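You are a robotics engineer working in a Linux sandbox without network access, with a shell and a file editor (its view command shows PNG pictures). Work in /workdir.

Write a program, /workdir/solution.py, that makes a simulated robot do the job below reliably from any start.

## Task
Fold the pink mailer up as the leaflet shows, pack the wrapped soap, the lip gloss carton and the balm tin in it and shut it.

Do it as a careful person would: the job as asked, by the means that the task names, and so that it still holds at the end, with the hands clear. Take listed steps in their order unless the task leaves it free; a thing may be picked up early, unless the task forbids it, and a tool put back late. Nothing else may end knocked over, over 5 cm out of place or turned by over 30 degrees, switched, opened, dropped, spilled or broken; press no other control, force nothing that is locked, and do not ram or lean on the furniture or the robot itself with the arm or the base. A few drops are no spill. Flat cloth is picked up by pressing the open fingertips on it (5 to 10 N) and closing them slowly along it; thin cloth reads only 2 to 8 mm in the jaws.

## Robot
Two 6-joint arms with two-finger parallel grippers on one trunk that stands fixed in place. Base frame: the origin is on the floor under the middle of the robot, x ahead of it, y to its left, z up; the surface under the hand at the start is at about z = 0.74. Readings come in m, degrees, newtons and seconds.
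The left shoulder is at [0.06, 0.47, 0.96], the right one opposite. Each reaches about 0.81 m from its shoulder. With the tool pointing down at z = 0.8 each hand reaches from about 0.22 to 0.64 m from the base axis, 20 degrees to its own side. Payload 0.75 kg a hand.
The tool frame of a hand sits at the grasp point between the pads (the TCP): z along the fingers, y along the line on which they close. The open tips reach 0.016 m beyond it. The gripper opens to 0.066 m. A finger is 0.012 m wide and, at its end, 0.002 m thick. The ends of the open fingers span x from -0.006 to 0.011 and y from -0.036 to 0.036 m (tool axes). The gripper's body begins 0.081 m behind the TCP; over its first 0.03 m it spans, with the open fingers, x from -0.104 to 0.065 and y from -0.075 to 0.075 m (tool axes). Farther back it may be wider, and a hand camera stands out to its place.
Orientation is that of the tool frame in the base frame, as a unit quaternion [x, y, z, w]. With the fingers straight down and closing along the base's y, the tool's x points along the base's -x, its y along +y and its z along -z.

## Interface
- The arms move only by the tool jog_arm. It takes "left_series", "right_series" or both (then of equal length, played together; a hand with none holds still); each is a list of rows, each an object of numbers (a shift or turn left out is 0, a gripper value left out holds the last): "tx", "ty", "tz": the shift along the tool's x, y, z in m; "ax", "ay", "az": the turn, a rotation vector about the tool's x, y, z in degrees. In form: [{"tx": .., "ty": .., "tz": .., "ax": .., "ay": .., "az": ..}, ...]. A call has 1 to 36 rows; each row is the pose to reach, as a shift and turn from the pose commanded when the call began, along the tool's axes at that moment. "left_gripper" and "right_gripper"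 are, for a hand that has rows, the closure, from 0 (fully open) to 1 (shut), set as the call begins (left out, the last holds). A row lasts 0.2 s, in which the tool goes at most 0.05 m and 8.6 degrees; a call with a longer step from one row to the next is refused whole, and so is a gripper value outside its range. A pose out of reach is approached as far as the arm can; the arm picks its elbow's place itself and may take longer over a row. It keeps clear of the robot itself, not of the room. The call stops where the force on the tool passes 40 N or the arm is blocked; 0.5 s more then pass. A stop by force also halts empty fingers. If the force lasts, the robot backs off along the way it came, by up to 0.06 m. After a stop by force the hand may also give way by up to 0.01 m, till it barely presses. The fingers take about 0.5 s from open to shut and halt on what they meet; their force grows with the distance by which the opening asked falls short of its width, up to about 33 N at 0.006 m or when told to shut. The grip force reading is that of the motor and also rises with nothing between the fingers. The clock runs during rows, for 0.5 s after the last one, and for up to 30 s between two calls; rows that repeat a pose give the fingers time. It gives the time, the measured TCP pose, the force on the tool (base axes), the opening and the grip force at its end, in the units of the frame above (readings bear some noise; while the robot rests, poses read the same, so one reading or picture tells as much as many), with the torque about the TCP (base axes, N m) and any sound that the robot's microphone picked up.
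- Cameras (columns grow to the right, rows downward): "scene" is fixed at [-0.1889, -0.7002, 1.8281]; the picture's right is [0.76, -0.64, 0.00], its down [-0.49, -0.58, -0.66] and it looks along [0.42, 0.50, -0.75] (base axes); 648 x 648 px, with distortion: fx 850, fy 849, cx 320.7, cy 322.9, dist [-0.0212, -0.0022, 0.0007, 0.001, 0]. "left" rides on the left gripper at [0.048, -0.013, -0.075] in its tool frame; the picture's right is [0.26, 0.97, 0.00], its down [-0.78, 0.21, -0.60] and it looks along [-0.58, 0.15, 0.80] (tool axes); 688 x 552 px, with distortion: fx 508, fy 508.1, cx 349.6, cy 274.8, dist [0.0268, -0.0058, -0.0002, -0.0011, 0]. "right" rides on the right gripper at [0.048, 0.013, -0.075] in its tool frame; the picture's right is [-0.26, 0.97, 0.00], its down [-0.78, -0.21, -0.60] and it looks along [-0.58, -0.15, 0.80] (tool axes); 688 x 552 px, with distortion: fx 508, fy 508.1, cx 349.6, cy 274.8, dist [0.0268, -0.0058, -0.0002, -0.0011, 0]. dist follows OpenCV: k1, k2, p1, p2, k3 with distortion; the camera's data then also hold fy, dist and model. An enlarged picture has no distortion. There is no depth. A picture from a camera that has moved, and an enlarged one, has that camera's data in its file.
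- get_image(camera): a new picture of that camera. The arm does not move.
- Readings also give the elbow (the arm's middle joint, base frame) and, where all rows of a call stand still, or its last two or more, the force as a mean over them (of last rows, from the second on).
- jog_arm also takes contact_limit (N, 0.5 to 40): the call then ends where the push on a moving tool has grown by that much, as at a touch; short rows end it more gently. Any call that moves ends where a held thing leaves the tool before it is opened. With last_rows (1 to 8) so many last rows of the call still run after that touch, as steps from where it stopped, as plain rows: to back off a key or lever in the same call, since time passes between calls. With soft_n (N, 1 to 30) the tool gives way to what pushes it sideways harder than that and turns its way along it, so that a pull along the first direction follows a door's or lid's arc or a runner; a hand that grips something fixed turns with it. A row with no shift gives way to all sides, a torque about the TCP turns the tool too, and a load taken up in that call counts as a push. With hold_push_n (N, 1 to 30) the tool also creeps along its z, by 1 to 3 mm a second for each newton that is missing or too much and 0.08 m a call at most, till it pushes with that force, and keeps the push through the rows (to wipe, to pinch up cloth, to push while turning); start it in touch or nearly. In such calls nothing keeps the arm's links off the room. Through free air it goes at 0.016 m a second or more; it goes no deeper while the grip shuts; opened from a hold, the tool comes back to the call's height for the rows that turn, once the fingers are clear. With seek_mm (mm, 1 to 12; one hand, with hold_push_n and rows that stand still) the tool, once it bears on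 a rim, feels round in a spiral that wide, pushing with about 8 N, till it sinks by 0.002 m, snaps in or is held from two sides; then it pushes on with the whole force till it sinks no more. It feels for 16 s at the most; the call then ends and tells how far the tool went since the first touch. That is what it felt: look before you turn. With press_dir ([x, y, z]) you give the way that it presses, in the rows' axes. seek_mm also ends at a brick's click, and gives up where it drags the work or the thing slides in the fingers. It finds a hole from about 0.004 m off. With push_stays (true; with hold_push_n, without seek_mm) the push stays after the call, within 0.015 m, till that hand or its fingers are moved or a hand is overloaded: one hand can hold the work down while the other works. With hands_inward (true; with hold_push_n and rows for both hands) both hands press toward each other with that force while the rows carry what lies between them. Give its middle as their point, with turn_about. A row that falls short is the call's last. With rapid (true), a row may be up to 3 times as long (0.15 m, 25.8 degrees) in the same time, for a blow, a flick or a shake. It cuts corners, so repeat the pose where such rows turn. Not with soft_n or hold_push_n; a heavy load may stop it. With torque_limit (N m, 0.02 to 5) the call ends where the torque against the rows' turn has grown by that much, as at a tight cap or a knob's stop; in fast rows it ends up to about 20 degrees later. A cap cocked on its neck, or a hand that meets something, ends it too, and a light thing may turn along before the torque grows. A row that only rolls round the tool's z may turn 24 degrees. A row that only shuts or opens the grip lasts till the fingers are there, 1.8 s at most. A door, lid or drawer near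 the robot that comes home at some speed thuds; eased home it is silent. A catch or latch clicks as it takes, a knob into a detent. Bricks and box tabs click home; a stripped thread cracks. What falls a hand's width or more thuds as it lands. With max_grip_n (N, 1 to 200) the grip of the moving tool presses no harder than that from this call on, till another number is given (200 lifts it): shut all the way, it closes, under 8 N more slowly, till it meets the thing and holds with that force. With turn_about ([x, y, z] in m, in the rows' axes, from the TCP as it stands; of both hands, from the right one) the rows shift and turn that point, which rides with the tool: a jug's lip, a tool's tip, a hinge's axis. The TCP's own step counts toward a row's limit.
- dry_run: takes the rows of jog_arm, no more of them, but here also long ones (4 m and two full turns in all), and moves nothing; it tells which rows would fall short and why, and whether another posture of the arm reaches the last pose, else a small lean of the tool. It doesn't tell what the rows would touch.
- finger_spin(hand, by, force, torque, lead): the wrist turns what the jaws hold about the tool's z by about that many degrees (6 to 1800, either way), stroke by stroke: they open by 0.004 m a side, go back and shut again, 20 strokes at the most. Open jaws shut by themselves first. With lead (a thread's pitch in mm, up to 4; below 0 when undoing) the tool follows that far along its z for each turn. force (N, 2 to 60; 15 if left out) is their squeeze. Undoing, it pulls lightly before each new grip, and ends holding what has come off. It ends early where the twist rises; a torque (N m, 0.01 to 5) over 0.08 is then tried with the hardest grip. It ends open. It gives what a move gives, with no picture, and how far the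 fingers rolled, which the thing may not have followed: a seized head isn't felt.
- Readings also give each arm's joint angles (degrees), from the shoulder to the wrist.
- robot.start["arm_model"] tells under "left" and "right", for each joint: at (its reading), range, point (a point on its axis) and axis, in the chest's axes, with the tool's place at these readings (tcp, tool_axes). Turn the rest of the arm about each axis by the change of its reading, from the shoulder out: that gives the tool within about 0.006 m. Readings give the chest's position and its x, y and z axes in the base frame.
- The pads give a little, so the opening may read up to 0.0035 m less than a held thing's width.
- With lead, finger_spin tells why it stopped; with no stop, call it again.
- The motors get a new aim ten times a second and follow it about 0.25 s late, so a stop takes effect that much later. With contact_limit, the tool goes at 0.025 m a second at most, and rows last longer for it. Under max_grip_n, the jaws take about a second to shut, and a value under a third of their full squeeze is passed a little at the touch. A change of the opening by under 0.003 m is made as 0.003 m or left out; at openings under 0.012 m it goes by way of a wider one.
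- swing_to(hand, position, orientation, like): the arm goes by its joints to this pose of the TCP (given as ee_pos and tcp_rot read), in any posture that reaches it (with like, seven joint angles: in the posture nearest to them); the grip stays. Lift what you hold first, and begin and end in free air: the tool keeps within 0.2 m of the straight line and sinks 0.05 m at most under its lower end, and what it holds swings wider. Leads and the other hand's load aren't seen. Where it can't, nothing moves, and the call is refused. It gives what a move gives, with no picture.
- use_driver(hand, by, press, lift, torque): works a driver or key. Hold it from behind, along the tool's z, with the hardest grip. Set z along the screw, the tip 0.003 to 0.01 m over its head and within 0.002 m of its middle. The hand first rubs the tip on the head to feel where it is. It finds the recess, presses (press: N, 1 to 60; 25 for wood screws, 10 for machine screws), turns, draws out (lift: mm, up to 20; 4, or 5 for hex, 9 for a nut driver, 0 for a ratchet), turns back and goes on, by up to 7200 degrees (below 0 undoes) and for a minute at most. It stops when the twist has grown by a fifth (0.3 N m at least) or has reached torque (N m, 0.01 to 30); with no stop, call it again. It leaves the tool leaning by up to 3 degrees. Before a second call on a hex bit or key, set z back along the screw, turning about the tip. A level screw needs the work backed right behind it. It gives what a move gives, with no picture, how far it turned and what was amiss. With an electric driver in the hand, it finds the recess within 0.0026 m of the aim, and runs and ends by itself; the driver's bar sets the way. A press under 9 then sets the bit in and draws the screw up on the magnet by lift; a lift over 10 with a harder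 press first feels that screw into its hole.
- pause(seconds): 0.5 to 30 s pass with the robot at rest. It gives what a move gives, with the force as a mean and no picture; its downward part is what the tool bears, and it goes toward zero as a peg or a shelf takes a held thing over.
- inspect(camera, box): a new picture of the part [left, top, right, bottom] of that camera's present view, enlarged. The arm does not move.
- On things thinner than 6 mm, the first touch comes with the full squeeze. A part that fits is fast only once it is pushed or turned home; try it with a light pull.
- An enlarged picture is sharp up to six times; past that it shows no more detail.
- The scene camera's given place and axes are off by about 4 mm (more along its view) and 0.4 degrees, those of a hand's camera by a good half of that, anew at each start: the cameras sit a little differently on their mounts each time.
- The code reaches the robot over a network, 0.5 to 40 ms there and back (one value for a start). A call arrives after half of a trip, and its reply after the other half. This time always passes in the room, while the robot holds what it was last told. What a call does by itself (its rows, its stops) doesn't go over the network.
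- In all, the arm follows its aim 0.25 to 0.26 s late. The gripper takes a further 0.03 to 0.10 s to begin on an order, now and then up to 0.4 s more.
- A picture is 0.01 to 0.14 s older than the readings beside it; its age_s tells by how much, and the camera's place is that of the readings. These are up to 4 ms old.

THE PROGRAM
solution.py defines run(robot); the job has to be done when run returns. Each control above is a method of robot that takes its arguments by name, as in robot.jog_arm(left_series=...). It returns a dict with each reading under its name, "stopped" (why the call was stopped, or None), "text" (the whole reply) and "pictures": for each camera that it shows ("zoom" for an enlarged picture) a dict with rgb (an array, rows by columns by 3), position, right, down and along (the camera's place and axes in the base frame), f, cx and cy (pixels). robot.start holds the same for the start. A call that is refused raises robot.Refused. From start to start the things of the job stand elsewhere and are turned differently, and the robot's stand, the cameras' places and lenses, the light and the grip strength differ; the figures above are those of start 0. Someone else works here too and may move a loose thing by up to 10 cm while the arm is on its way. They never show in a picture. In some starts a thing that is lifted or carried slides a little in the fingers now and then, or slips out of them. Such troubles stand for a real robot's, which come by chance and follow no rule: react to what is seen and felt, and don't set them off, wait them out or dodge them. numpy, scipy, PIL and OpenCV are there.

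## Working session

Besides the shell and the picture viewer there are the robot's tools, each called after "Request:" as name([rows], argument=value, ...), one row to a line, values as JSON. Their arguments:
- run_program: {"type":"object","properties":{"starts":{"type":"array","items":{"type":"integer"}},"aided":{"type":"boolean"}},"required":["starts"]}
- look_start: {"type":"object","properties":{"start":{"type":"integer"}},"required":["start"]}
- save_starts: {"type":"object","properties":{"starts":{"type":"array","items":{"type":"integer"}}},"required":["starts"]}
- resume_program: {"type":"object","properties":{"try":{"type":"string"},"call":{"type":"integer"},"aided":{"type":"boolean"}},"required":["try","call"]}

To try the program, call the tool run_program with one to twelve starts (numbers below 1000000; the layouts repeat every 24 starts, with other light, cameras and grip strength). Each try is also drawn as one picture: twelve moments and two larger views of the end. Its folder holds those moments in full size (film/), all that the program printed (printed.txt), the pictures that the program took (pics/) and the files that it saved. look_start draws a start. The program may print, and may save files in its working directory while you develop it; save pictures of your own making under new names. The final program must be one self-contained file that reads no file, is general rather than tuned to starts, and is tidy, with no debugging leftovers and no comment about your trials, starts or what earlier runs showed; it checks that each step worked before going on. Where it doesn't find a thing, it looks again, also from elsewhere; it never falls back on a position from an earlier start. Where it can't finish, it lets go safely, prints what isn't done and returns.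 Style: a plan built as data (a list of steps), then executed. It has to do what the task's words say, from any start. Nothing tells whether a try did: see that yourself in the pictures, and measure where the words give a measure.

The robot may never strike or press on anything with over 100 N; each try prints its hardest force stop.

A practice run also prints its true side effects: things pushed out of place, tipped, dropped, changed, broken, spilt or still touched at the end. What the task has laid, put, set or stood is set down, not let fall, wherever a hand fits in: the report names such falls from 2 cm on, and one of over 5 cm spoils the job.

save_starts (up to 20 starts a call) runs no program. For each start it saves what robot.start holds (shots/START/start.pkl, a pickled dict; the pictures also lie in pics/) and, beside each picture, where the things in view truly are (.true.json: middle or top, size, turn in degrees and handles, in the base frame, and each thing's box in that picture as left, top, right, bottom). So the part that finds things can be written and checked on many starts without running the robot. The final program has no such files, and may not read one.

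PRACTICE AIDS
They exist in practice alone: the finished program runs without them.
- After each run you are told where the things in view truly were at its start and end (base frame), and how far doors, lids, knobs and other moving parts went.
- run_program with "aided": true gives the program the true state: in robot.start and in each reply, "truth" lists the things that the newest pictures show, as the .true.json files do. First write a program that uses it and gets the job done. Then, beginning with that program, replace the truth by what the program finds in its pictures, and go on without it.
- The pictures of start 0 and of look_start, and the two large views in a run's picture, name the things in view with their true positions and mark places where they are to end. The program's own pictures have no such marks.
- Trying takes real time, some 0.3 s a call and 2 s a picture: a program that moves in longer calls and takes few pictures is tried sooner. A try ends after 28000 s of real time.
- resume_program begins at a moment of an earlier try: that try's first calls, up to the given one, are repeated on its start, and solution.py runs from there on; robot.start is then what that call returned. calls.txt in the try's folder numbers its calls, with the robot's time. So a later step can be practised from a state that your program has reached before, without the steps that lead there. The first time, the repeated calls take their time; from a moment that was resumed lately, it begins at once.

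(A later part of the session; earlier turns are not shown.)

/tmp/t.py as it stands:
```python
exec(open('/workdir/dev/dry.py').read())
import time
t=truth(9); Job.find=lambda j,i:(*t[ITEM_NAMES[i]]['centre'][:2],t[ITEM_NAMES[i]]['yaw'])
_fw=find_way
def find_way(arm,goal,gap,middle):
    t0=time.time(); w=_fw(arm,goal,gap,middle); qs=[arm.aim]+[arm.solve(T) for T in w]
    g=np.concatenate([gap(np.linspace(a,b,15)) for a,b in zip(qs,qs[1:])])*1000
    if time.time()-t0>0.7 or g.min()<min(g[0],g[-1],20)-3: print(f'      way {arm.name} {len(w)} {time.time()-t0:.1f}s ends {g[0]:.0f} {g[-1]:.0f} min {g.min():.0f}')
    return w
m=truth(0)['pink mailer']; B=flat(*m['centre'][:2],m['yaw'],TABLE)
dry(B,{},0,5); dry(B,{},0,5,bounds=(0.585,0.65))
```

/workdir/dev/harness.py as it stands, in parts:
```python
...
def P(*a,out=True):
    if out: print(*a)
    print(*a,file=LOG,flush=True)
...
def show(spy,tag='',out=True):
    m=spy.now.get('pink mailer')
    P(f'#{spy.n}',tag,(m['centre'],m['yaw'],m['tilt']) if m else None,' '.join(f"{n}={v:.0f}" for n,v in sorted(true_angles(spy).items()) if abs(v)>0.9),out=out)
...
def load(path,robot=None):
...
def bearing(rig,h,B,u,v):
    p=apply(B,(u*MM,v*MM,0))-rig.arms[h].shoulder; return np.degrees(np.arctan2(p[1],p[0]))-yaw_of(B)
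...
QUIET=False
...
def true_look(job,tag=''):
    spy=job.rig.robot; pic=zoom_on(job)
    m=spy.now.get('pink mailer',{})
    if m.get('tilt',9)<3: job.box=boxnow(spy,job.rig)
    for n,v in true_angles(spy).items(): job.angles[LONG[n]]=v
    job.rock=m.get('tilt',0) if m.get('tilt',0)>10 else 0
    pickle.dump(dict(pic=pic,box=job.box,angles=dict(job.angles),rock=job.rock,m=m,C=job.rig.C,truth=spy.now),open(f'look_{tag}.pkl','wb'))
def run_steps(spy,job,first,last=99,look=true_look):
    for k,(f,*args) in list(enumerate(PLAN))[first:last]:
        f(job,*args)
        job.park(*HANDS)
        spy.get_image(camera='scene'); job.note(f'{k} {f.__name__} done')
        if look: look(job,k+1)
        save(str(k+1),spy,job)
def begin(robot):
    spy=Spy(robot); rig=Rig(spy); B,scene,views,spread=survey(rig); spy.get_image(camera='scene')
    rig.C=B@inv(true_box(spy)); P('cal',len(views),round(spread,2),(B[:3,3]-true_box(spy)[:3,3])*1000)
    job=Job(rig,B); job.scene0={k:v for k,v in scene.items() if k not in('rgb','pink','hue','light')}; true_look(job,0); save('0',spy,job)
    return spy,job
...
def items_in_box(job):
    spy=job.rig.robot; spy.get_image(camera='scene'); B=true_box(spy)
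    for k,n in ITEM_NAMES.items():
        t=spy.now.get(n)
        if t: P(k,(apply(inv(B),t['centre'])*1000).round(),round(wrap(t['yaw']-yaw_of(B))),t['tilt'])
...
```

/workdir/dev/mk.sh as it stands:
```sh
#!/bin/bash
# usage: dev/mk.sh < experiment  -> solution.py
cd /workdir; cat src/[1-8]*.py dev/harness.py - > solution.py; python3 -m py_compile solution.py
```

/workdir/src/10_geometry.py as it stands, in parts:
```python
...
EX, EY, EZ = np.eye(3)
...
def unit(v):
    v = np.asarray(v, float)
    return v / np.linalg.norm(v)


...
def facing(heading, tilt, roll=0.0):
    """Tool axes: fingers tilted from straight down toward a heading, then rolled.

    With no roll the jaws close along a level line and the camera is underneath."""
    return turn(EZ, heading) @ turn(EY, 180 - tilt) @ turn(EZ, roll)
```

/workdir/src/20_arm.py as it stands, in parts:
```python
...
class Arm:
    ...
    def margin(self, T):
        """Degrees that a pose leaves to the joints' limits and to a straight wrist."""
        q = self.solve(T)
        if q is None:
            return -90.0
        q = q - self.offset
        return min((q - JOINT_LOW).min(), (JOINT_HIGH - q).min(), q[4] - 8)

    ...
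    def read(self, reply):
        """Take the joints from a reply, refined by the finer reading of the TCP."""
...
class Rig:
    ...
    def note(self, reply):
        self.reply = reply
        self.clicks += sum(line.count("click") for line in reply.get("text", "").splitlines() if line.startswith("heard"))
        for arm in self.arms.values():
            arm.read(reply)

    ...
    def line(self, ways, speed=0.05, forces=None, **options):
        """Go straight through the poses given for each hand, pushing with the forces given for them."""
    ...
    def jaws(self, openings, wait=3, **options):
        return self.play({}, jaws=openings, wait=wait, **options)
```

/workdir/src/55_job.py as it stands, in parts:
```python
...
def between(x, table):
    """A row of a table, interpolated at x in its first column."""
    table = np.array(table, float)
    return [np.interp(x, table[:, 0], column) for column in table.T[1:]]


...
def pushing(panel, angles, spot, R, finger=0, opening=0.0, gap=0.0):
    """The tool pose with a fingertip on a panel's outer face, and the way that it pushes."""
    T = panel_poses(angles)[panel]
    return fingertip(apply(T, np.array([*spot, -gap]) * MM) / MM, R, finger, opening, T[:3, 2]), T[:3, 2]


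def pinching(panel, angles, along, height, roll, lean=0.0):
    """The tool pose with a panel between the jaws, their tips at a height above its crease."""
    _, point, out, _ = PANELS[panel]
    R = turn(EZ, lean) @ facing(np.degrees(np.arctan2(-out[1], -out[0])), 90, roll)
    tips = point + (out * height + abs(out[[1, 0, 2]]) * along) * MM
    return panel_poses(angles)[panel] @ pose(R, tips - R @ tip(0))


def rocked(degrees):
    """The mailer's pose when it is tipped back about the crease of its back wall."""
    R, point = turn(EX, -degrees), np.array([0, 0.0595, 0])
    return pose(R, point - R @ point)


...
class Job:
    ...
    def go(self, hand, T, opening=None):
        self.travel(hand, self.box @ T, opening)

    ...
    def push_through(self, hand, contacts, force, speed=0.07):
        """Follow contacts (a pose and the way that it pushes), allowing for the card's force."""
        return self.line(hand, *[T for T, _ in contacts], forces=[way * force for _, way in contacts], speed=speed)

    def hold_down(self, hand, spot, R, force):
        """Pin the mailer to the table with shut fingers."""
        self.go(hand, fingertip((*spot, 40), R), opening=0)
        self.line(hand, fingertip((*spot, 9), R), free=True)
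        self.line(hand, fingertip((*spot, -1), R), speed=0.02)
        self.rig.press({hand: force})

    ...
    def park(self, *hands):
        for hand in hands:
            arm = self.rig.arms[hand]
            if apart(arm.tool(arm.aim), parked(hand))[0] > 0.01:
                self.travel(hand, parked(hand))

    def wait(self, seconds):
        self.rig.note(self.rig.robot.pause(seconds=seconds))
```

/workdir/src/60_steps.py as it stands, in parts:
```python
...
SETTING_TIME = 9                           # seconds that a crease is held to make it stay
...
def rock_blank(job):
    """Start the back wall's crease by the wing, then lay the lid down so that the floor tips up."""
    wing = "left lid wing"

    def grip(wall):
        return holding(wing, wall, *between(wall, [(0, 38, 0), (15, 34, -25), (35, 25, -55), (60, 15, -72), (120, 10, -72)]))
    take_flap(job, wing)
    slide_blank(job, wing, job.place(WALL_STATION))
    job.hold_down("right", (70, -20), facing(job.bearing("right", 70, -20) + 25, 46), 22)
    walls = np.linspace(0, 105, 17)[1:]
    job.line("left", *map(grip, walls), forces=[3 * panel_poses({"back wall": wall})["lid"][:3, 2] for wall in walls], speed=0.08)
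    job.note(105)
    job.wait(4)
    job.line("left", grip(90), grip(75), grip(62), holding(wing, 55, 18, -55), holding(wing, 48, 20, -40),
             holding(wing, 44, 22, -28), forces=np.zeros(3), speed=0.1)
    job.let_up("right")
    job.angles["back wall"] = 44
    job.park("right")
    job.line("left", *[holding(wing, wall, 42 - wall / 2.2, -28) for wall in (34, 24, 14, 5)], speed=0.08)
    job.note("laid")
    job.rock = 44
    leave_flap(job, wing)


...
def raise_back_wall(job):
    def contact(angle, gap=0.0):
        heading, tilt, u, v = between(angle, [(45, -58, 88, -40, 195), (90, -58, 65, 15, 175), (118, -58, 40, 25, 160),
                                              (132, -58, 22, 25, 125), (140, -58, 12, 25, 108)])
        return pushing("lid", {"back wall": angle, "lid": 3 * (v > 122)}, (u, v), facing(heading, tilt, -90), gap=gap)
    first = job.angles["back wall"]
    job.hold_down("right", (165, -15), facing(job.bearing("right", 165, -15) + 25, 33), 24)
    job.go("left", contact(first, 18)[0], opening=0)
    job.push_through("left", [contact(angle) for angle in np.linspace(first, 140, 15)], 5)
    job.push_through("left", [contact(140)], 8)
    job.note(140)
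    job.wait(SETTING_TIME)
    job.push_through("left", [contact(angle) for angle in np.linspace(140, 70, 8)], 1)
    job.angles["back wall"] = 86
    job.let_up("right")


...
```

```bash
cd /workdir; python3 - <<'E'
s=open('/workdir/src/60_steps.py').read()
def rep(a,b):
    global s
    assert s.count(a)==1,(s.count(a),a)
    s=s.replace(a,b)
rep('(70, -20), facing(job.bearing("right", 70, -20) + 25, 46)','(65, -25), facing(job.bearing("right", 65, -25), 42)')
rep('(165, -15), facing(job.bearing("right", 165, -15) + 25, 33)','(160, -25), facing(job.bearing("right", 160, -25) + 13, 37)')
open('/workdir/src/60_steps.py','w').write(s)
E
python3 /tmp/t.py | grep 'hold_down'
dev/mk.sh <<'E'
def run(robot):
    global QUIET; QUIET=True
    try:
        spy,job=begin(robot)
        run_steps(spy,job,0,99)
        items_in_box(job)
    except Trouble as e: P('TROUBLE',e)
E
```

```text
  rock_blank>hold_down:-23 r n23 free margin 11(jS@22)   
  rock_blank>hold_down:-22 r n3 free margin 8(jS@2)   f-1/f=6@2
  rock_blank>hold_down:-21 r n3  margin 7(jS@2)   
  raise_back_wall>hold_down:-22 r n3 free margin 12(j2@2)   f1/rfe=5@2 f1/row=6@2 f-1/rwto=6@2 f-1/riw=6@2
  raise_back_wall>hold_down:-21 r n3  margin 10(j2@2)   f1/rfe=3@2 cam/board=7@2
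  rock_blank>hold_down:-23 r n22 free margin 9(jS@21)   
  rock_blank>hold_down:-22 r n3 free margin 6(jS@2)   f-1/f=6@2
  rock_blank>hold_down:-21 r n3  margin 5(jS@2)   
  raise_back_wall>hold_down:-22 r n3 free    f1/rfe=6@2 f-1/rwto=6@2 f-1/riw=6@2
  raise_back_wall>hold_down:-21 r n3     f1/rfe=4@2 cam/board=7@2
```

Request:
run_program(starts=[0,12], aided=true)

```text
start 0: the program ran to its end; ended at 940 s after 417 calls; force stops 4, the hardest at 51 N; side effects: none; picture: runs/053_start0/film.png
truly, at the start (base frame, m): pink mailer middle [0.354, 0.098, 0.741], turned -117.0 degrees; wrapped soap middle [0.373, -0.42, 0.755], turned -180.0 degrees; pink mailer inside top [0.357, 0.096, 0.743], turned -117.0 degrees; lip gloss carton middle [0.372, -0.335, 0.755], turned -180.0 degrees; project board middle [0.372, -0.335, 0.743], turned -180.0 degrees; pink mailer right outer wall middle [0.298, -0.014, 0.741], turned to -0.0 degrees (shut 90.0, open 0.0); pink mailer right wall top middle [0.282, -0.045, 0.741], turned to 0.0 degrees (shut 90.0, open 0.0); pink mailer right front ear middle [0.222, 0.034, 0.741], turned to -0.0 degrees (shut 90.0, open 0.0); pink mailer right inner wall middle [0.267, -0.076, 0.741], turned to 0.0 degrees (shut 90.0, open 0.0); pink mailer right back ear middle [0.381, -0.046, 0.741], turned to 0.0 degrees (shut 90.0, open 0.0); pink mailer front wall middle [0.273, 0.138, 0.741], turned to 0.0 degrees (shut 90.0, open 0.0); pink mailer back wall middle [0.435, 0.057, 0.741], turned to -0.0 degrees (shut 90.0, open 0.0); pink mailer right lid wing middle [0.468, -0.077, 0.741], turned to 0.0 degrees (shut 90.0, open 0.0); pink mailer lid middle [0.514, 0.017, 0.741], turned to -0.0 degrees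 (shut 90.0, open 0.0); pink mailer left outer wall middle [0.41, 0.209, 0.741], turned to -0.0 degrees (shut 90.0, open 0.0); pink mailer left front ear middle [0.326, 0.241, 0.741], turned to -0.0 degrees (shut 90.0, open 0.0)
truly, at the end (base frame, m): pink mailer middle [0.243, -0.285, 0.786], turned -85.0 degrees; wrapped soap middle [0.377, -0.41, 0.755], turned 177.0 degrees; pink mailer right inner wall middle [0.301, -0.384, 0.831], turned to 65.6 degrees (shut 90.0, open 0.0); pink mailer right wall top middle [0.293, -0.414, 0.821], turned to 41.5 degrees (shut 90.0, open 0.0); pink mailer right outer wall middle [0.27, -0.396, 0.803], turned to 50.5 degrees (shut 90.0, open 0.0); pink mailer front wall middle [0.223, -0.286, 0.854], turned to 81.6 degrees (shut 90.0, open 0.0); pink mailer right back ear middle [0.309, -0.372, 0.777], turned to 83.7 degrees (shut 90.0, open 0.0); pink mailer right lid wing middle [0.405, -0.377, 0.782], turned to 0.1 degrees (shut 90.0, open 0.0); pink mailer lid middle [0.396, -0.272, 0.782], turned to -2.0 degrees (shut 90.0, open 0.0); project board middle [0.373, -0.333, 0.743], turned -180.0 degrees; pink mailer back wall middle [0.312, -0.279, 0.753], turned to 67.8 degrees (shut 90.0, open 0.0); pink mailer left front ear middle [0.235, -0.195, 0.836], turned to 90.0 degrees (shut 90.0, open 0.0); pink mailer tuck flap middle [0.477, -0.265, 0.808], turned to 0.2 degrees (shut 90.0, open 0.0); pink mailer left back ear middle [0.294, -0.187, 0.777], turned to 84.2 degrees (shut 90.0, open 0.0); pink mailer left lid wing middle [0.388, -0.167, 0.781], turned to -1.5 degrees (shut 90.0, open 0.0); pink mailer left outer wall middle [0.233, -0.16, 0.786], turned to 0.8 degrees (shut 90.0, open 0.0)
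truly, parts that move: pink mailer right outer wall turns from 90 (shut) to 0 (open) degrees: -0 at the start, -0.5 to 90.4 on the way, 50.5 at the end; pink mailer right wall top turns from 90 (shut) to 0 (open) degrees: 0 at the start, 0 to 75.9 on the way, 41.5 at the end; pink mailer right front ear turns from 90 (shut) to 0 (open) degrees: -0 at the start, -5.4 to 143.2 on the way, 84.3 at the end; pink mailer right inner wall turns from 90 (shut) to 0 (open) degrees: 0 at the start, 0 to 112 on the way, 65.6 at the end; pink mailer right back ear turns from 90 (shut) to 0 (open) degrees: 0 at the start, -18.7 to 143.1 on the way, 83.7 at the end; pink mailer front wall turns from 90 (shut) to 0 (open) degrees: 0 at the start, 0 to 138.5 on the way, 81.6 at the end; pink mailer back wall turns from 90 (shut) to 0 (open) degrees: -0 at the start, -0.1 to 144.4 on the way, 67.8 at the end; pink mailer right lid wing turns from 90 (shut) to 0 (open) degrees: 0 at the start, -0.1 to 1.3 on the way, 0.1 at the end
cal 12 0.4 [ 0.9 -0.7 -0.5]
STOP 237 stopped in row 2 (right hand): the force on the tool passed its limit at 40 N (the reading
STOP 336 stopped in row 5 (right hand): the force on the tool passed its limit at 43 N (the reading
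STOP 351 stopped in row 5 (right hand): the force on the tool passed its limit at 45 N (the reading
STOP 371 stopped in row 5 (right hand): the force on the tool passed its limit at 51 N (the reading
soap [136. 123.  15.] -98 0

start 12: the program ran to its end; ended at 160 s after 75 calls; force stops 0; side effects: none; picture: runs/053_start12/film.png
truly, at the start (base frame, m): pink mailer middle [0.287, 0.268, 0.741], turned -61.0 degrees; wrapped soap middle [0.372, -0.256, 0.755], turned -158.0 degrees; pink mailer inside top [0.29, 0.27, 0.743], turned -61.0 degrees; lip gloss carton middle [0.34, -0.178, 0.755], turned -158.0 degrees; balm tin middle [0.31, -0.103, 0.754], turned -158.0 degrees; project board middle [0.34, -0.178, 0.743], turned -158.0 degrees; pink mailer right outer wall middle [0.348, 0.159, 0.741], turned to -0.0 degrees (shut 90.0, open 0.0); pink mailer right back ear middle [0.421, 0.211, 0.741], turned to 0.0 degrees (shut 90.0, open 0.0); pink mailer right wall top middle [0.365, 0.129, 0.741], turned to 0.0 degrees (shut 90.0, open 0.0); pink mailer back wall middle [0.366, 0.313, 0.741], turned to -0.0 degrees (shut 90.0, open 0.0); pink mailer right inner wall middle [0.382, 0.099, 0.741], turned to 0.0 degrees (shut 90.0, open 0.0); pink mailer right front ear middle [0.266, 0.123, 0.741], turned to -0.0 degrees (shut 90.0, open 0.0); pink mailer right lid wing middle [0.495, 0.265, 0.741], turned to 0.0 degrees (shut 90.0, open 0.0); pink mailer front wall middle [0.208, 0.223, 0.741], turned to 0.0 degrees (shut 90.0, open 0.0); pink mailer lid middle [0.443, 0.356, 0.741], turned to -0.0 degrees (shut 90.0, open 0.0); pink mailer left back ear middle [0.307, 0.413, 0.741], turned to 0.0 degrees (shut 90.0, open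 0.0)
truly, at the end (base frame, m): pink mailer middle [0.354, 0.185, 0.742], turned -42.0 degrees; wrapped soap middle [0.372, -0.256, 0.755], turned -158.0 degrees; pink mailer inside top [0.357, 0.188, 0.743], turned -42.0 degrees; lip gloss carton middle [0.34, -0.178, 0.755], turned -158.0 degrees; balm tin middle [0.31, -0.103, 0.754], turned -158.0 degrees; pink mailer front wall middle [0.293, 0.119, 0.742], turned to 0.0 degrees (shut 90.0, open 0.0); pink mailer right front ear middle [0.38, 0.041, 0.742], turned to 0.7 degrees (shut 90.0, open 0.0); pink mailer left front ear middle [0.208, 0.198, 0.742], turned to 0.4 degrees (shut 90.0, open 0.0); pink mailer right outer wall middle [0.446, 0.101, 0.742], turned to 0.5 degrees (shut 90.0, open 0.0); pink mailer right wall top middle [0.472, 0.078, 0.742], turned to 0.1 degrees (shut 90.0, open 0.0); pink mailer left outer wall middle [0.262, 0.27, 0.742], turned to 0.4 degrees (shut 90.0, open 0.0); pink mailer right inner wall middle [0.497, 0.054, 0.742], turned to 0.0 degrees (shut 90.0, open 0.0); pink mailer back wall middle [0.412, 0.249, 0.758], turned to 31.2 degrees (shut 90.0, open 0.0); pink mailer left wall top middle [0.236, 0.293, 0.742], turned to -0.3 degrees (shut 90.0, open 0.0); pink mailer right back ear middle [0.497, 0.17, 0.757], turned to 0.3 degrees (shut 90.0, open 0.0); project board middle [0.34, -0.178, 0.743], turned -158.0 degrees
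truly, parts that move: pink mailer right outer wall turns from 90 (shut) to 0 (open) degrees: -0 at the start, -0 to 0.8 on the way, 0.5 at the end; pink mailer right back ear turns from 90 (shut) to 0 (open) degrees: 0 at the start, 0 to 0.3 on the way, 0.3 at the end; pink mailer right wall top turns from 90 (shut) to 0 (open) degrees: 0 at the start, 0 to 0.1 on the way, 0.1 at the end; pink mailer back wall turns from 90 (shut) to 0 (open) degrees: -0 at the start, -0 to 102.8 on the way, 31.2 at the end; pink mailer right inner wall turns from 90 (shut) to 0 (open) degrees: 0 at the start, 0 to 0.1 on the way, 0 at the end; pink mailer right front ear turns from 90 (shut) to 0 (open) degrees: -0 at the start, -0 to 0.7 on the way, 0.7 at the end; pink mailer right lid wing turns from 90 (shut) to 0 (open) degrees: 0 at the start, 0 to 1.3 on the way, 1.3 at the end; pink mailer front wall turns from 90 (shut) to 0 (open) degrees: 0 at the start, 0 to 0 on the way, 0 at the end
cal 12 0.59 [ 3.   0.9 -0. ]
TROUBLE the left hand was stopped on its way
```

```bash
cd /workdir; for s in 0 12; do grep -v 'CK\|hardest' runs/053_start$s/log.txt | cut -c1-190; done
```

```text
cal 12 0.4 [ 0.9 -0.7 -0.5]
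#34 goal [364.2 230. ] -60 18 17 l:m[ 1 -3  0] op66 r:m[ 0  0 -0] op66 box(-1,-0,-0,z0,t0) 
#45 pinch l:m[-1 -2 -0] op61 r:m[ 2 -1 -0] op66 box(-0,-0,-0,z1,t0) 
#46 bent l:m[-3 -1 -1] op52 r:m[ 2 -1 -0] op66 box(1,0,-0,z1,t0) lbe=38
#53 gripped l:m[2 0 4] op2 r:m[ 2 -2  1] op66 box(9,-0,-0,z1,t0) 
#54 there l:m[2 1 4] op2 r:m[-0 -3  1] op66 box(8,-2,-1,z1,t0) 
#58 0 fetch_blank done l:m[-0 -1  0] op30 r:m[-0 -3  1] op66 box(9,-1,0,z1,t0) lbe=19
#70 pinch l:m[-0 -1 -0] op62 r:m[ 0 -3  2] op66 box(-1,-1,1,z1,t0) 
#71 bent l:m[-2 -0 -1] op54 r:m[ 0 -3  2] op66 box(-1,-1,1,z1,t0) llwi=41
#77 1 lift_flap done l:m[0 1 1] op66 r:m[ 0 -3  2] op66 box(3,1,-0,z1,t0) llwi=16
#82 gripped l:m[1 0 3] op2 r:m[ 0 -3  2] op66 box(2,-3,-1,z1,t0) llwi=37
#83 there l:m[2 3 2] op2 r:m[-1 -3  2] op66 box(5,1,-1,z1,t0) 
#88 105 l:m[-2  0 -2] op2 r:m[-1  2 -0] op0 box(6,-1,0,z1,t0) bw=102 l=5 llwi=14
#93 laid l:m[-0 -1  1] op2 r:m[-1  1 -1] op0 box(8,14,1,z39,t40) bw=42 l=2 llwi=39
#97 2 rock_blank done l:m[ 1 -1  0] op30 r:m[-1  0 -1] op0 box(8,16,0,z41,t43) llwi=17
#108 3 raise_front_wall done l:m[-0  1  1] op40 r:m[-2 -1  1] op0 box(8,-1,0,z1,t0) fw=82 lfe=-1
#116 140 l:m[ 1 -9  6] op0 r:m[-2  2 -1] op0 box(-0,-0,1,z0,t0) bw=141 l=2 lbe=-7 rbe=-7 rfe=-1
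#122 4 raise_back_wall done l:m[-1  0  0] op0 r:m[ 0  0 -1] op0 box(-0,-5,1,z1,t0) bw=83 lbe=-2
#132 5 turn_mailer done l:m[0 0 1] op40 r:m[-1  2  0] op0 box(0,5,0,z0,t0) 
#140 143 l:m[-1 -0  2] op0 r:m[ 2 -0 -0] op0 box(0,0,0,z1,t0) bw=74 rbe=143
#146 143 l:m[1 0 1] op0 r:m[ 1  0 -0] op0 box(-1,1,0,z1,t0) fw=75 rbe=84 rfe=139
#153 6 fold_ears done l:m[ 0  2 -0] op0 r:m[ 0 -0 -0] op0 box(-3,2,0,z1,t0) rfe=85
#163 7 turn_mailer done l:m[ 0 -0  1] op40 r:m[ 1 -3 -1] op0 box(-2,-2,1,z0,t0) 
#172 143 l:m[ 0 -1 -0] op0 r:m[-3  0 -1] op0 box(-2,1,0,z0,t0) lbe=141
#178 143 l:m[ 1 -2  1] op0 r:m[-3  0 -1] op0 box(-2,1,-1,z1,t0) fw=72 lbe=85 lfe=150
#186 8 fold_ears done l:m[1 0 1] op0 r:m[ 0  1 -1] op0 box(1,-1,0,z1,t0) lfe=91
#195 pushed l:m[-2 -0 -1] op2 r:m[-2 -1 -0] op0 box(-2,-4,2,z1,t0) l=8 llwi=-27
#203 9 straighten_lid done l:m[-0  0  2] op40 r:m[ 1 -0 -0] op0 box(0,-6,2,z1,t0) bw=82 l=1 llwi=-5
#212 90 l:m[-2 -1 -0] op2 r:m[-1 -4  2] op0 box(-1,-2,2,z1,t0) fw=92 rbe=88 rfe=89 riw=7 row=84 rwto=8
#219 100 l:m[-4  2 -0] op2 r:m[ 2 -3 -5] op66 box(-3,2,1,z0,t0) rbe=90 riw=53 row=90 rwto=57
#232 14 l:m[-2 -2  1] op30 r:m[ 0 -3  5] op8 box(1,1,1,z0,t0) fw=83 riw=111 rwto=69
#236 20 l:m[-2 -2  1] op30 r:m[ 3 -4 -8] op8 box(4,3,1,z0,t0) 
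STOP 237 stopped in row 2 (right hand): the force on the tool passed its limit at 40 N (the reading
#242 26 l:m[-0  0  0] op30 r:m[ 6 -4 -9] op8 box(7,4,1,z0,t0) 
#248 10 roll_side done l:m[-0  1  1] op30 r:m[ 0  1 -1] op24 box(454,-73,6,z197,t36) riw=104 rwto=62
#257 90 l:m[ 1 -2 -1] op0 r:m[ 12  -6 -25] op0 box(426,-152,-3,z48,t53) bw=76 llwi=-2
#261 100 l:m[-4 -2 -5] op66 r:m[ 11  -6 -25] op0 box(426,-152,-3,z48,t53) 
#274 14 l:m[-4 -4 -8] op0 r:m[ 2 -1  0] op30 box(426,-152,-3,z48,t53) rbe=84 rfe=85
#278 20 l:m[ -5  -7 -12] op0 r:m[ 2 -1  1] op30 box(426,-152,-3,z48,t53) 
#282 26 l:m[ -7  -8 -13] op0 r:m[ 2 -1  2] op30 box(426,-152,-3,z48,t53) 
#288 11 roll_side done l:m[ 0 -0  0] op26 r:m[ 1  1 -0] op30 box(426,-152,-3,z48,t53) riw=66 row=51 rwto=41
#305 12 fold_wing done l:m[-0 -1  0] op0 r:m[ 1  1 -1] op30 box(426,-152,-3,z48,t53) 
#322 13 fold_wing done l:m[-0 -1  0] op30 r:m[-0  0 -1] op0 box(426,-152,-3,z48,t53) 
#332 14 turn_mailer done l:m[ 1 -1  0] op40 r:m[-1 -2 -0] op0 box(87,-428,-64,z48,t53) 
STOP 336 stopped in row 5 (right hand): the force on the tool passed its limit at 43 N (the reading
#347 15 pack done l:m[-0  0  1] op40 r:m[ 1  0 -0] op54 box(84,-427,-64,z47,t53) 
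STOP 351 stopped in row 5 (right hand): the force on the tool passed its limit at 45 N (the reading
#362 16 pack done l:m[0 0 0] op40 r:m[ 1 -0 -0] op29 box(81,-421,-59,z48,t53) 
STOP 371 stopped in row 5 (right hand): the force on the tool passed its limit at 51 N (the reading
#382 17 pack done l:m[-0  0  0] op40 r:m[ 0  1 -1] op55 box(81,-392,-58,z45,t48) bw=68
#394 18 crease_tuck done l:m[ 0 -1  0] op30 r:m[-2 -2 -0] op55 box(81,-392,-58,z45,t48) 
#405 in l:m[-2 -0 -4] op33 r:m[-2 -2  0] op55 box(81,-392,-58,z45,t48) 
#415 19 shut_lid done l:m[0 1 1] op66 r:m[-2 -2  1] op55 box(81,-392,-58,z45,t48) 
soap [136. 123.  15.] -98 0
cal 12 0.59 [ 3.   0.9 -0. ]
#34 0 fetch_blank done l:m[-0 -1  1] op66 r:m[ 0 -1  1] op66 box(-0,1,0,z0,t0) 
#46 pinch l:m[-1  1 -0] op60 r:m[ 0 -2  1] op66 box(-0,1,0,z1,t0) 
#47 bent l:m[-3  1 -2] op52 r:m[-0 -2  1] op66 box(-0,1,0,z1,t0) llwi=38
#52 1 lift_flap done l:m[1 1 0] op66 r:m[-0 -2  1] op66 box(3,1,0,z1,t0) llwi=16
#57 gripped l:m[1 3 4] op2 r:m[-0 -3  1] op66 box(4,-0,-2,z1,t0) llwi=35
#58 there l:m[1 4 4] op2 r:m[-1 -2  1] op66 box(6,2,-1,z1,t0) 
#63 105 l:m[-4  2 -3] op2 r:m[-0  1 -0] op0 box(8,2,-2,z2,t1) bw=102 l=4 llwi=17
#68 laid l:m[ 0 -0  1] op2 r:m[ 0 -1  0] op0 box(9,3,-0,z17,t16) bw=18 l=1 llwi=37
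#72 2 rock_blank done l:m[-1 -0 -0] op30 r:m[-0 -2 -0] op0 box(8,13,4,z16,t15) bw=29 l=-1 llwi=14
NOTE 74 ["left hand out of reach, approached as far as the arm can: row 27 (row 27: the arm would meet the robot's body; short by 0.014 m and 2.0 degrees)", 'the left wrist leant on somethin
NOTE 75 ['the left wrist leant on something, up to 5 N']
TROUBLE the left hand was stopped on its way
```

```bash
cd /workdir; python3 - <<'E'
import pickle,cv2,numpy as np
ims=[cv2.resize(pickle.load(open(f,'rb'))['pic']['rgb'],(640,640)) for f in ('runs/053_start12/look_3.pkl','runs/052_start12/look_3.pkl')]
cv2.imwrite('out/m.png',np.hstack(ims)[:,:,::-1])
E
```

```text
(no output)
```

View /workdir/out/m.png

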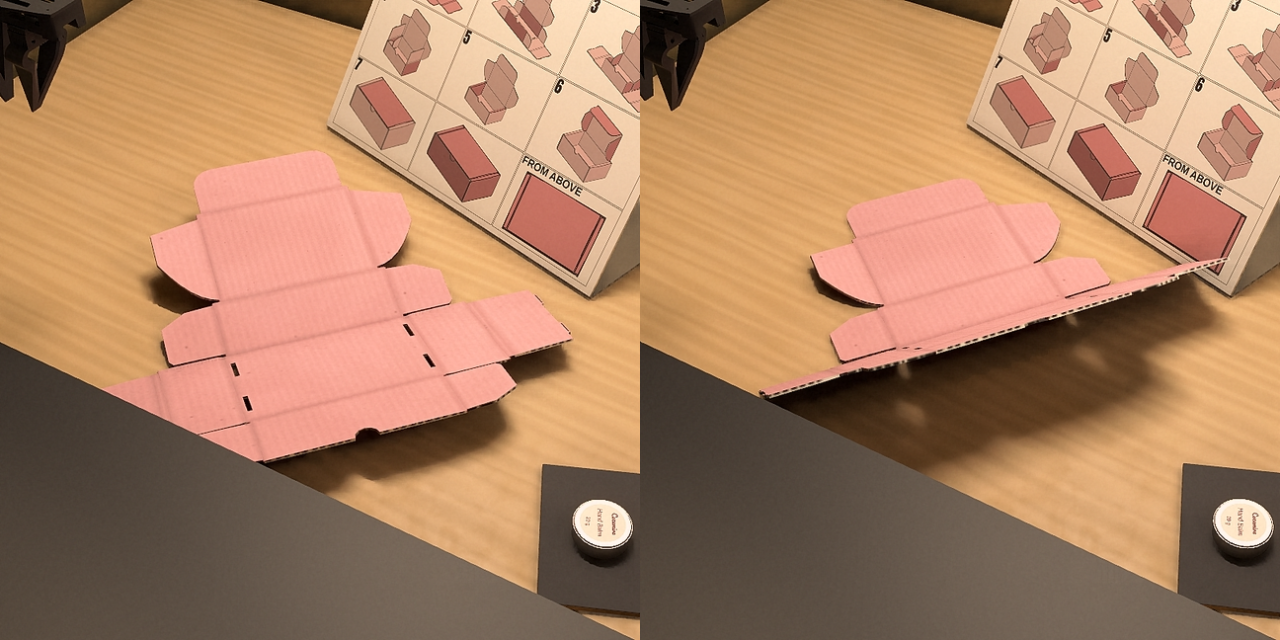

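```bash
cd /workdir; grep CK runs/053_start0/log.txt | tr '\n' ';'; dev/mk.sh <<'E'
def run(robot):
    global QUIET; QUIET=True
    spy,job=load('053_start0/ck_4.pkl',robot)
    def contact(angle, gap=0.0):
        heading, tilt, u, v = between(angle, [(45, -58, 88, -40, 195), (90, -58, 65, 15, 175), (118, -58, 40, 25, 160),
                                              (132, -58, 22, 25, 125), (140, -58, 12, 25, 108)])
        return pushing("lid", {"back wall": angle, "lid": 3 * (v > 122)}, (u, v), facing(heading, tilt, -90), gap=gap)
    first = job.angles["back wall"]
    job.hold_down("right", (160, -25), facing(job.bearing("right", 160, -25) + 13, 37), 24)
    job.go("left", contact(first, 18)[0], opening=0)
    for hold,force in ((1,8),(9,8),(30,8),(90,8),(1,8),(10,14)):
        job.push_through("left", [contact(angle) for angle in np.linspace(first, 140, 15)], 5)
        job.push_through("left", [contact(140)], force); show(spy,'peak')
        for k in range(int(np.ceil(hold/30))): job.wait(min(hold,30))
        job.push_through("left", [contact(angle) for angle in np.linspace(140, 70, 8)], 1); first=70
        show(spy,f'hold {hold}'); job.wait(20); show(spy,'later')
E
```

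```text
CK 0 34;CK 1 59;CK 2 78;CK 3 98;CK 4 109;CK 5 123;CK 6 133;CK 7 154;CK 8 164;CK 9 187;CK 10 204;CK 11 249;CK 12 289;CK 13 306;CK 14 323;CK 15 333;CK 16 348;CK 17 363;CK 18 383;CK 19 395;CK 20 416;
```

Request:
resume_program(try="053_start0", call=109, aided=true)

```text
start 0: the program ran to its end; ended at 581 s after 37 calls; force stops 0; side effects: gift right roll is still touched; picture: runs/054_start0/film.png
truly, at the start (base frame, m): pink mailer middle [0.354, 0.098, 0.741], turned -117.0 degrees; wrapped soap middle [0.373, -0.42, 0.755], turned -180.0 degrees; pink mailer inside top [0.357, 0.096, 0.743], turned -117.0 degrees; lip gloss carton middle [0.372, -0.335, 0.755], turned -180.0 degrees; project board middle [0.372, -0.335, 0.743], turned -180.0 degrees; pink mailer right outer wall middle [0.298, -0.014, 0.741], turned to -0.0 degrees (shut 90.0, open 0.0); pink mailer right wall top middle [0.282, -0.045, 0.741], turned to 0.0 degrees (shut 90.0, open 0.0); pink mailer right front ear middle [0.222, 0.034, 0.741], turned to -0.0 degrees (shut 90.0, open 0.0); pink mailer right inner wall middle [0.267, -0.076, 0.741], turned to 0.0 degrees (shut 90.0, open 0.0); pink mailer right back ear middle [0.381, -0.046, 0.741], turned to 0.0 degrees (shut 90.0, open 0.0); pink mailer front wall middle [0.273, 0.138, 0.741], turned to 0.0 degrees (shut 90.0, open 0.0); pink mailer back wall middle [0.435, 0.057, 0.741], turned to -0.0 degrees (shut 90.0, open 0.0); pink mailer right lid wing middle [0.468, -0.077, 0.741], turned to 0.0 degrees (shut 90.0, open 0.0); pink mailer lid middle [0.514, 0.017, 0.741], turned to -0.0 degrees (shut 90.0, open 0.0); pink mailer left outer wall middle [0.41, 0.209, 0.741], turned to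 -0.0 degrees (shut 90.0, open 0.0); pink mailer left front ear middle [0.326, 0.241, 0.741], turned to -0.0 degrees (shut 90.0, open 0.0)
truly, at the end (base frame, m): pink mailer middle [0.361, 0.172, 0.742], turned -40.0 degrees; wrapped soap middle [0.373, -0.42, 0.755], turned -180.0 degrees; pink mailer inside top [0.363, 0.175, 0.743], turned -40.0 degrees; lip gloss carton middle [0.372, -0.335, 0.755], turned -180.0 degrees; balm tin middle [0.372, -0.255, 0.754], turned -180.0 degrees; pink mailer right wall top middle [0.484, 0.07, 0.741], turned to 0.2 degrees (shut 90.0, open 0.0); pink mailer right inner wall middle [0.51, 0.048, 0.742], turned to 0.2 degrees (shut 90.0, open 0.0); pink mailer right outer wall middle [0.457, 0.092, 0.742], turned to -0.4 degrees (shut 90.0, open 0.0); pink mailer right front ear middle [0.41, 0.049, 0.772], turned to -1.0 degrees (shut 90.0, open 0.0); pink mailer lid middle [0.407, 0.228, 0.861], turned to 0.3 degrees (shut 90.0, open 0.0); pink mailer tuck flap middle [0.413, 0.236, 0.946], turned to 0.4 degrees (shut 90.0, open 0.0); pink mailer right back ear middle [0.49, 0.146, 0.772], turned to -0.7 degrees (shut 90.0, open 0.0); pink mailer back wall middle [0.401, 0.22, 0.773], turned to 83.0 degrees (shut 90.0, open 0.0); pink mailer right lid wing middle [0.488, 0.161, 0.862], turned to 1.2 degrees (shut 90.0, open 0.0); pink mailer left lid wing middle [0.323, 0.29, 0.863], turned to 17.1 degrees (shut 90.0, open 0.0); pink mailer left back ear middle [0.312, 0.295, 0.771], turned to -2.0 degrees (shut 90.0, open 0.0)
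truly, parts that move: pink mailer right outer wall turns from 90 (shut) to 0 (open) degrees: -0 at the start, -0.4 to 0.8 on the way, -0.4 at the end; pink mailer right wall top turns from 90 (shut) to 0 (open) degrees: 0 at the start, -0.1 to 0.2 on the way, 0.2 at the end; pink mailer right front ear turns from 90 (shut) to 0 (open) degrees: -0 at the start, -5.4 to 1 on the way, -1 at the end; pink mailer right inner wall turns from 90 (shut) to 0 (open) degrees: 0 at the start, 0 to 0.2 on the way, 0.2 at the end; pink mailer right back ear turns from 90 (shut) to 0 (open) degrees: 0 at the start, -12.5 to 0.7 on the way, -0.7 at the end; pink mailer front wall turns from 90 (shut) to 0 (open) degrees: 0 at the start, 0 to 138.5 on the way, 81.5 at the end; pink mailer back wall turns from 90 (shut) to 0 (open) degrees: -0 at the start, -0.1 to 142 on the way, 83 at the end; pink mailer right lid wing turns from 90 (shut) to 0 (open) degrees: 0 at the start, 0 to 1.3 on the way, 1.2 at the end
#116 peak ([0.374, 0.18, 0.741], -45.0, 0) bw=140 fw=82 l=2 lbe=-6 llwi=17 rbe=-6 rfe=-1 rlwi=1
#118 hold 1 ([0.371, 0.178, 0.742], -43.0, 0) bw=74 fw=82 l=1 lbe=-1 llwi=17 rbe=-1 rfe=-1 rlwi=1
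#119 later ([0.371, 0.178, 0.742], -43.0, 0) bw=74 fw=82 l=1 lbe=-1 llwi=17 rbe=-1 rfe=-1 rlwi=1
#121 peak ([0.371, 0.178, 0.742], -43.0, 0) bw=139 fw=82 l=2 lbe=-6 llwi=17 rbe=-6 rfe=-1 rlwi=1
#123 hold 9 ([0.369, 0.177, 0.742], -43.0, 0) bw=82 fw=82 lbe=-2 llwi=17 rbe=-1 rfe=-1 rlwi=1
#124 later ([0.369, 0.177, 0.742], -43.0, 0) bw=82 fw=82 lbe=-2 llwi=17 rbe=-1 rfe=-1 rlwi=1
#126 peak ([0.369, 0.177, 0.742], -43.0, 0) bw=139 fw=82 l=1 lbe=-6 llwi=17 rbe=-5 rfe=-1 rlwi=1
#128 hold 30 ([0.367, 0.176, 0.742], -42.0, 0) bw=83 fw=82 lbe=-2 llwi=17 rfe=-1 rlwi=1
#129 later ([0.367, 0.176, 0.742], -42.0, 0) bw=83 fw=82 lbe=-2 llwi=17 rfe=-1 rlwi=1
#131 peak ([0.367, 0.176, 0.742], -42.0, 0) bw=138 fw=82 l=1 lbe=-4 llwi=17 rbe=-4 rfe=-1 rlwi=1
#135 hold 90 ([0.365, 0.174, 0.742], -41.0, 0) bw=83 fw=82 lbe=-2 llwi=17 rfe=-1 rlwi=1
#136 later ([0.365, 0.174, 0.742], -41.0, 0) bw=83 fw=82 lbe=-2 llwi=17 rfe=-1 rlwi=1
#138 peak ([0.365, 0.174, 0.742], -41.0, 0) bw=137 fw=82 l=1 lbe=-4 llwi=17 rbe=-3 rfe=-1 rlwi=1
#140 hold 1 ([0.363, 0.173, 0.742], -40.0, 0) bw=83 fw=82 lbe=-2 llwi=17 rbe=-1 rfe=-1 rlwi=1
#141 later ([0.363, 0.173, 0.742], -40.0, 0) bw=83 fw=82 lbe=-2 llwi=17 rbe=-1 rfe=-1 rlwi=1
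#143 peak ([0.362, 0.173, 0.742], -40.0, 0) bw=138 fw=82 lbe=-4 llwi=17 rbe=-3 rfe=-1 rlwi=1
#145 hold 10 ([0.361, 0.172, 0.742], -40.0, 0) bw=83 fw=82 lbe=-2 llwi=17 rfe=-1 rlwi=1
#146 later ([0.361, 0.172, 0.742], -40.0, 0) bw=83 fw=82 lbe=-2 llwi=17 rfe=-1 rlwi=1
```

```bash
cd /workdir; dev/mk.sh <<'E'
def run(robot):
    global QUIET; QUIET=True
    spy,job=load('053_start0/ck_3.pkl',robot)
    rock = job.rock
    def grip(angle, rock=0.0, height=30):
        return rocked(rock) @ pinching("front wall", {"front wall": angle}, 25, height, 90, 5)
    job.go("left", grip(0, rock, 90), opening=66)
    job.line("left", grip(0, rock))
    job.jaws("left", 0)
    job.line("left", *[grip(60 * s, rock * (1 - s)) for s in np.linspace(0, 1, 7)[1:]],
             *[grip(angle) for angle in np.linspace(60, 140, 9)[1:]], forces=-3 * EZ, speed=0.07)
    for a,f in ((145,5),(150,8),(153,10)):
        job.line("left", grip(a), forces=-f*EZ); show(spy,f'{a} {job.rig.arms["left"].margin(job.box@grip(a)):.0f}')
    job.wait(SETTING_TIME); show(spy,'held')
    job.line("left", *[grip(angle) for angle in (140,128, 116, 104, 92, 86)], forces=np.zeros(3), speed=0.07)
    job.jaws("left", 40)
    job.angles["front wall"], job.rock = 85, 0
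    job.line("left", grip(84, height=85), speed=0.1); job.park('left'); true_look(job); show(spy,'free')
    def contact(angle, gap=0.0):
        heading, tilt, u, v = between(angle, [(45, -58, 88, -40, 195), (90, -58, 65, 15, 175), (118, -58, 40, 25, 160),
                                              (132, -58, 22, 25, 125), (140, -58, 12, 25, 108)])
        return pushing("lid", {"back wall": angle, "lid": 3 * (v > 122)}, (u, v), facing(heading, tilt, -90), gap=gap)
    first = job.angles["back wall"]
    job.hold_down("right", (160, -25), facing(job.bearing("right", 160, -25) + 13, 37), 24)
    job.go("left", contact(first, 18)[0], opening=0)
    job.push_through("left", [contact(angle) for angle in np.linspace(first, 140, 15)], 5); show(spy,'140')
    for a,f in ((144,8),(147,12),(149,16)):
        T,way=contact(a); job.line('left',T,forces=f*unit(way-1.5*EZ)); job.note(a); show(spy,a)
    job.wait(SETTING_TIME); show(spy,'held')
    job.push_through("left", [contact(angle) for angle in np.linspace(140, 70, 8)], 1)
    show(spy,'free')
E
```

```text
(no output)
```

Request:
resume_program(try="053_start0", call=98, aided=true)

```text
start 0: the program crashed; ended at 261 s after 23 calls; force stops 2, the hardest at 45 N; side effects: gift right side is still touched; picture: runs/055_start0/film.png
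truly, at the start (base frame, m): pink mailer middle [0.354, 0.098, 0.741], turned -117.0 degrees; wrapped soap middle [0.373, -0.42, 0.755], turned -180.0 degrees; pink mailer inside top [0.357, 0.096, 0.743], turned -117.0 degrees; lip gloss carton middle [0.372, -0.335, 0.755], turned -180.0 degrees; project board middle [0.372, -0.335, 0.743], turned -180.0 degrees; pink mailer right outer wall middle [0.298, -0.014, 0.741], turned to -0.0 degrees (shut 90.0, open 0.0); pink mailer right wall top middle [0.282, -0.045, 0.741], turned to 0.0 degrees (shut 90.0, open 0.0); pink mailer right front ear middle [0.222, 0.034, 0.741], turned to -0.0 degrees (shut 90.0, open 0.0); pink mailer right inner wall middle [0.267, -0.076, 0.741], turned to 0.0 degrees (shut 90.0, open 0.0); pink mailer right back ear middle [0.381, -0.046, 0.741], turned to 0.0 degrees (shut 90.0, open 0.0); pink mailer front wall middle [0.273, 0.138, 0.741], turned to 0.0 degrees (shut 90.0, open 0.0); pink mailer back wall middle [0.435, 0.057, 0.741], turned to -0.0 degrees (shut 90.0, open 0.0); pink mailer right lid wing middle [0.468, -0.077, 0.741], turned to 0.0 degrees (shut 90.0, open 0.0); pink mailer lid middle [0.514, 0.017, 0.741], turned to -0.0 degrees (shut 90.0, open 0.0); pink mailer left outer wall middle [0.41, 0.209, 0.741], turned to -0.0 degrees (shut 90.0, open 0.0); pink mailer left front ear middle [0.326, 0.241, 0.741], turned to -0.0 degrees (shut 90.0, open 0.0)
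truly, at the end (base frame, m): pink mailer middle [0.373, 0.182, 0.742], turned -45.0 degrees; wrapped soap middle [0.373, -0.42, 0.755], turned -180.0 degrees; pink mailer inside top [0.376, 0.185, 0.743], turned -45.0 degrees; lip gloss carton middle [0.372, -0.335, 0.755], turned -180.0 degrees; balm tin middle [0.372, -0.255, 0.754], turned -180.0 degrees; pink mailer right wall top middle [0.487, 0.069, 0.741], turned to 0.4 degrees (shut 90.0, open 0.0); pink mailer right outer wall middle [0.462, 0.094, 0.741], turned to -0.1 degrees (shut 90.0, open 0.0); pink mailer right front ear middle [0.411, 0.055, 0.771], turned to 0.9 degrees (shut 90.0, open 0.0); pink mailer right inner wall middle [0.511, 0.045, 0.742], turned to 0.1 degrees (shut 90.0, open 0.0); pink mailer left lid wing middle [0.423, 0.381, 0.772], turned to 17.2 degrees (shut 90.0, open 0.0); pink mailer lid middle [0.498, 0.308, 0.765], turned to -1.0 degrees (shut 90.0, open 0.0); pink mailer tuck flap middle [0.557, 0.367, 0.781], turned to 0.4 degrees (shut 90.0, open 0.0); pink mailer right back ear middle [0.518, 0.163, 0.748], turned to 0.7 degrees (shut 90.0, open 0.0); pink mailer back wall middle [0.436, 0.246, 0.748], turned to 11.8 degrees (shut 90.0, open 0.0); pink mailer left back ear middle [0.353, 0.325, 0.755], turned to 17.2 degrees (shut 90.0, open 0.0); pink mailer front wall middle [0.328, 0.137, 0.772], turned to 81.5 degrees (shut 90.0, open 0.0)
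truly, parts that move: pink mailer right outer wall turns from 90 (shut) to 0 (open) degrees: -0 at the start, -0.2 to 1 on the way, -0.1 at the end; pink mailer right wall top turns from 90 (shut) to 0 (open) degrees: 0 at the start, 0 to 0.4 on the way, 0.4 at the end; pink mailer right front ear turns from 90 (shut) to 0 (open) degrees: -0 at the start, -12.3 to 1 on the way, 0.9 at the end; pink mailer right inner wall turns from 90 (shut) to 0 (open) degrees: 0 at the start, 0 to 0.1 on the way, 0.1 at the end; pink mailer right back ear turns from 90 (shut) to 0 (open) degrees: 0 at the start, 0 to 0.7 on the way, 0.7 at the end; pink mailer front wall turns from 90 (shut) to 0 (open) degrees: 0 at the start, 0 to 142.2 on the way, 81.5 at the end; pink mailer back wall turns from 90 (shut) to 0 (open) degrees: -0 at the start, -0.1 to 101.7 on the way, 11.8 at the end; pink mailer right lid wing turns from 90 (shut) to 0 (open) degrees: 0 at the start, 0 to 1.3 on the way, 1.2 at the end
#103 145 14 ([0.376, 0.18, 0.742], -45.0, 0) bw=23 fw=140 lbe=17 lfe=-5 lwto=1 rfe=-5
#104 150 11 ([0.377, 0.18, 0.743], -45.0, 2) bw=2 fw=142 lbe=17 lfe=-9 lwto=1 rfe=-9
STOP 105 stopped in row 1 (left hand): the force on the tool passed its limit at 40 N (the readings
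#107 153 9 ([0.378, 0.179, 0.747], -44.0, 5) bw=6 fw=142 lbe=17 lfe=-11 lwto=1 rfe=-11 row=1
#108 held ([0.379, 0.178, 0.748], -44.0, 6) bw=10 fw=142 lbe=17 lfe=-12 lwto=1 rfe=-12 row=1
#113 free ([0.375, 0.181, 0.756], -45.0, 14) bw=14 fw=82 lbe=17 lfe=-1 llwi=17 lwto=1 rlwi=1
STOP 118 stopped in row 27 (left hand): the force on the tool passed its limit at 45 N (the reading
Traceback (most recent call last):
  File "solution.py", line 1644, in run
    job.go("left", contact(first, 18)[0], opening=0)
    ~~~~~~^^^^^^^^^^^^^^^^^^^^^^^^^^^^^^^^^^^^^^^^^^
  File "solution.py", line 915, in go
    self.travel(hand, self.box @ T, opening)
    ~~~~~~~~~~~^^^^^^^^^^^^^^^^^^^^^^^^^^^^^
  File "solution.py", line 912, in travel
    raise Trouble(f"the {hand} hand was stopped on its way")
<run_path>.Trouble: the left hand was stopped on its way
```

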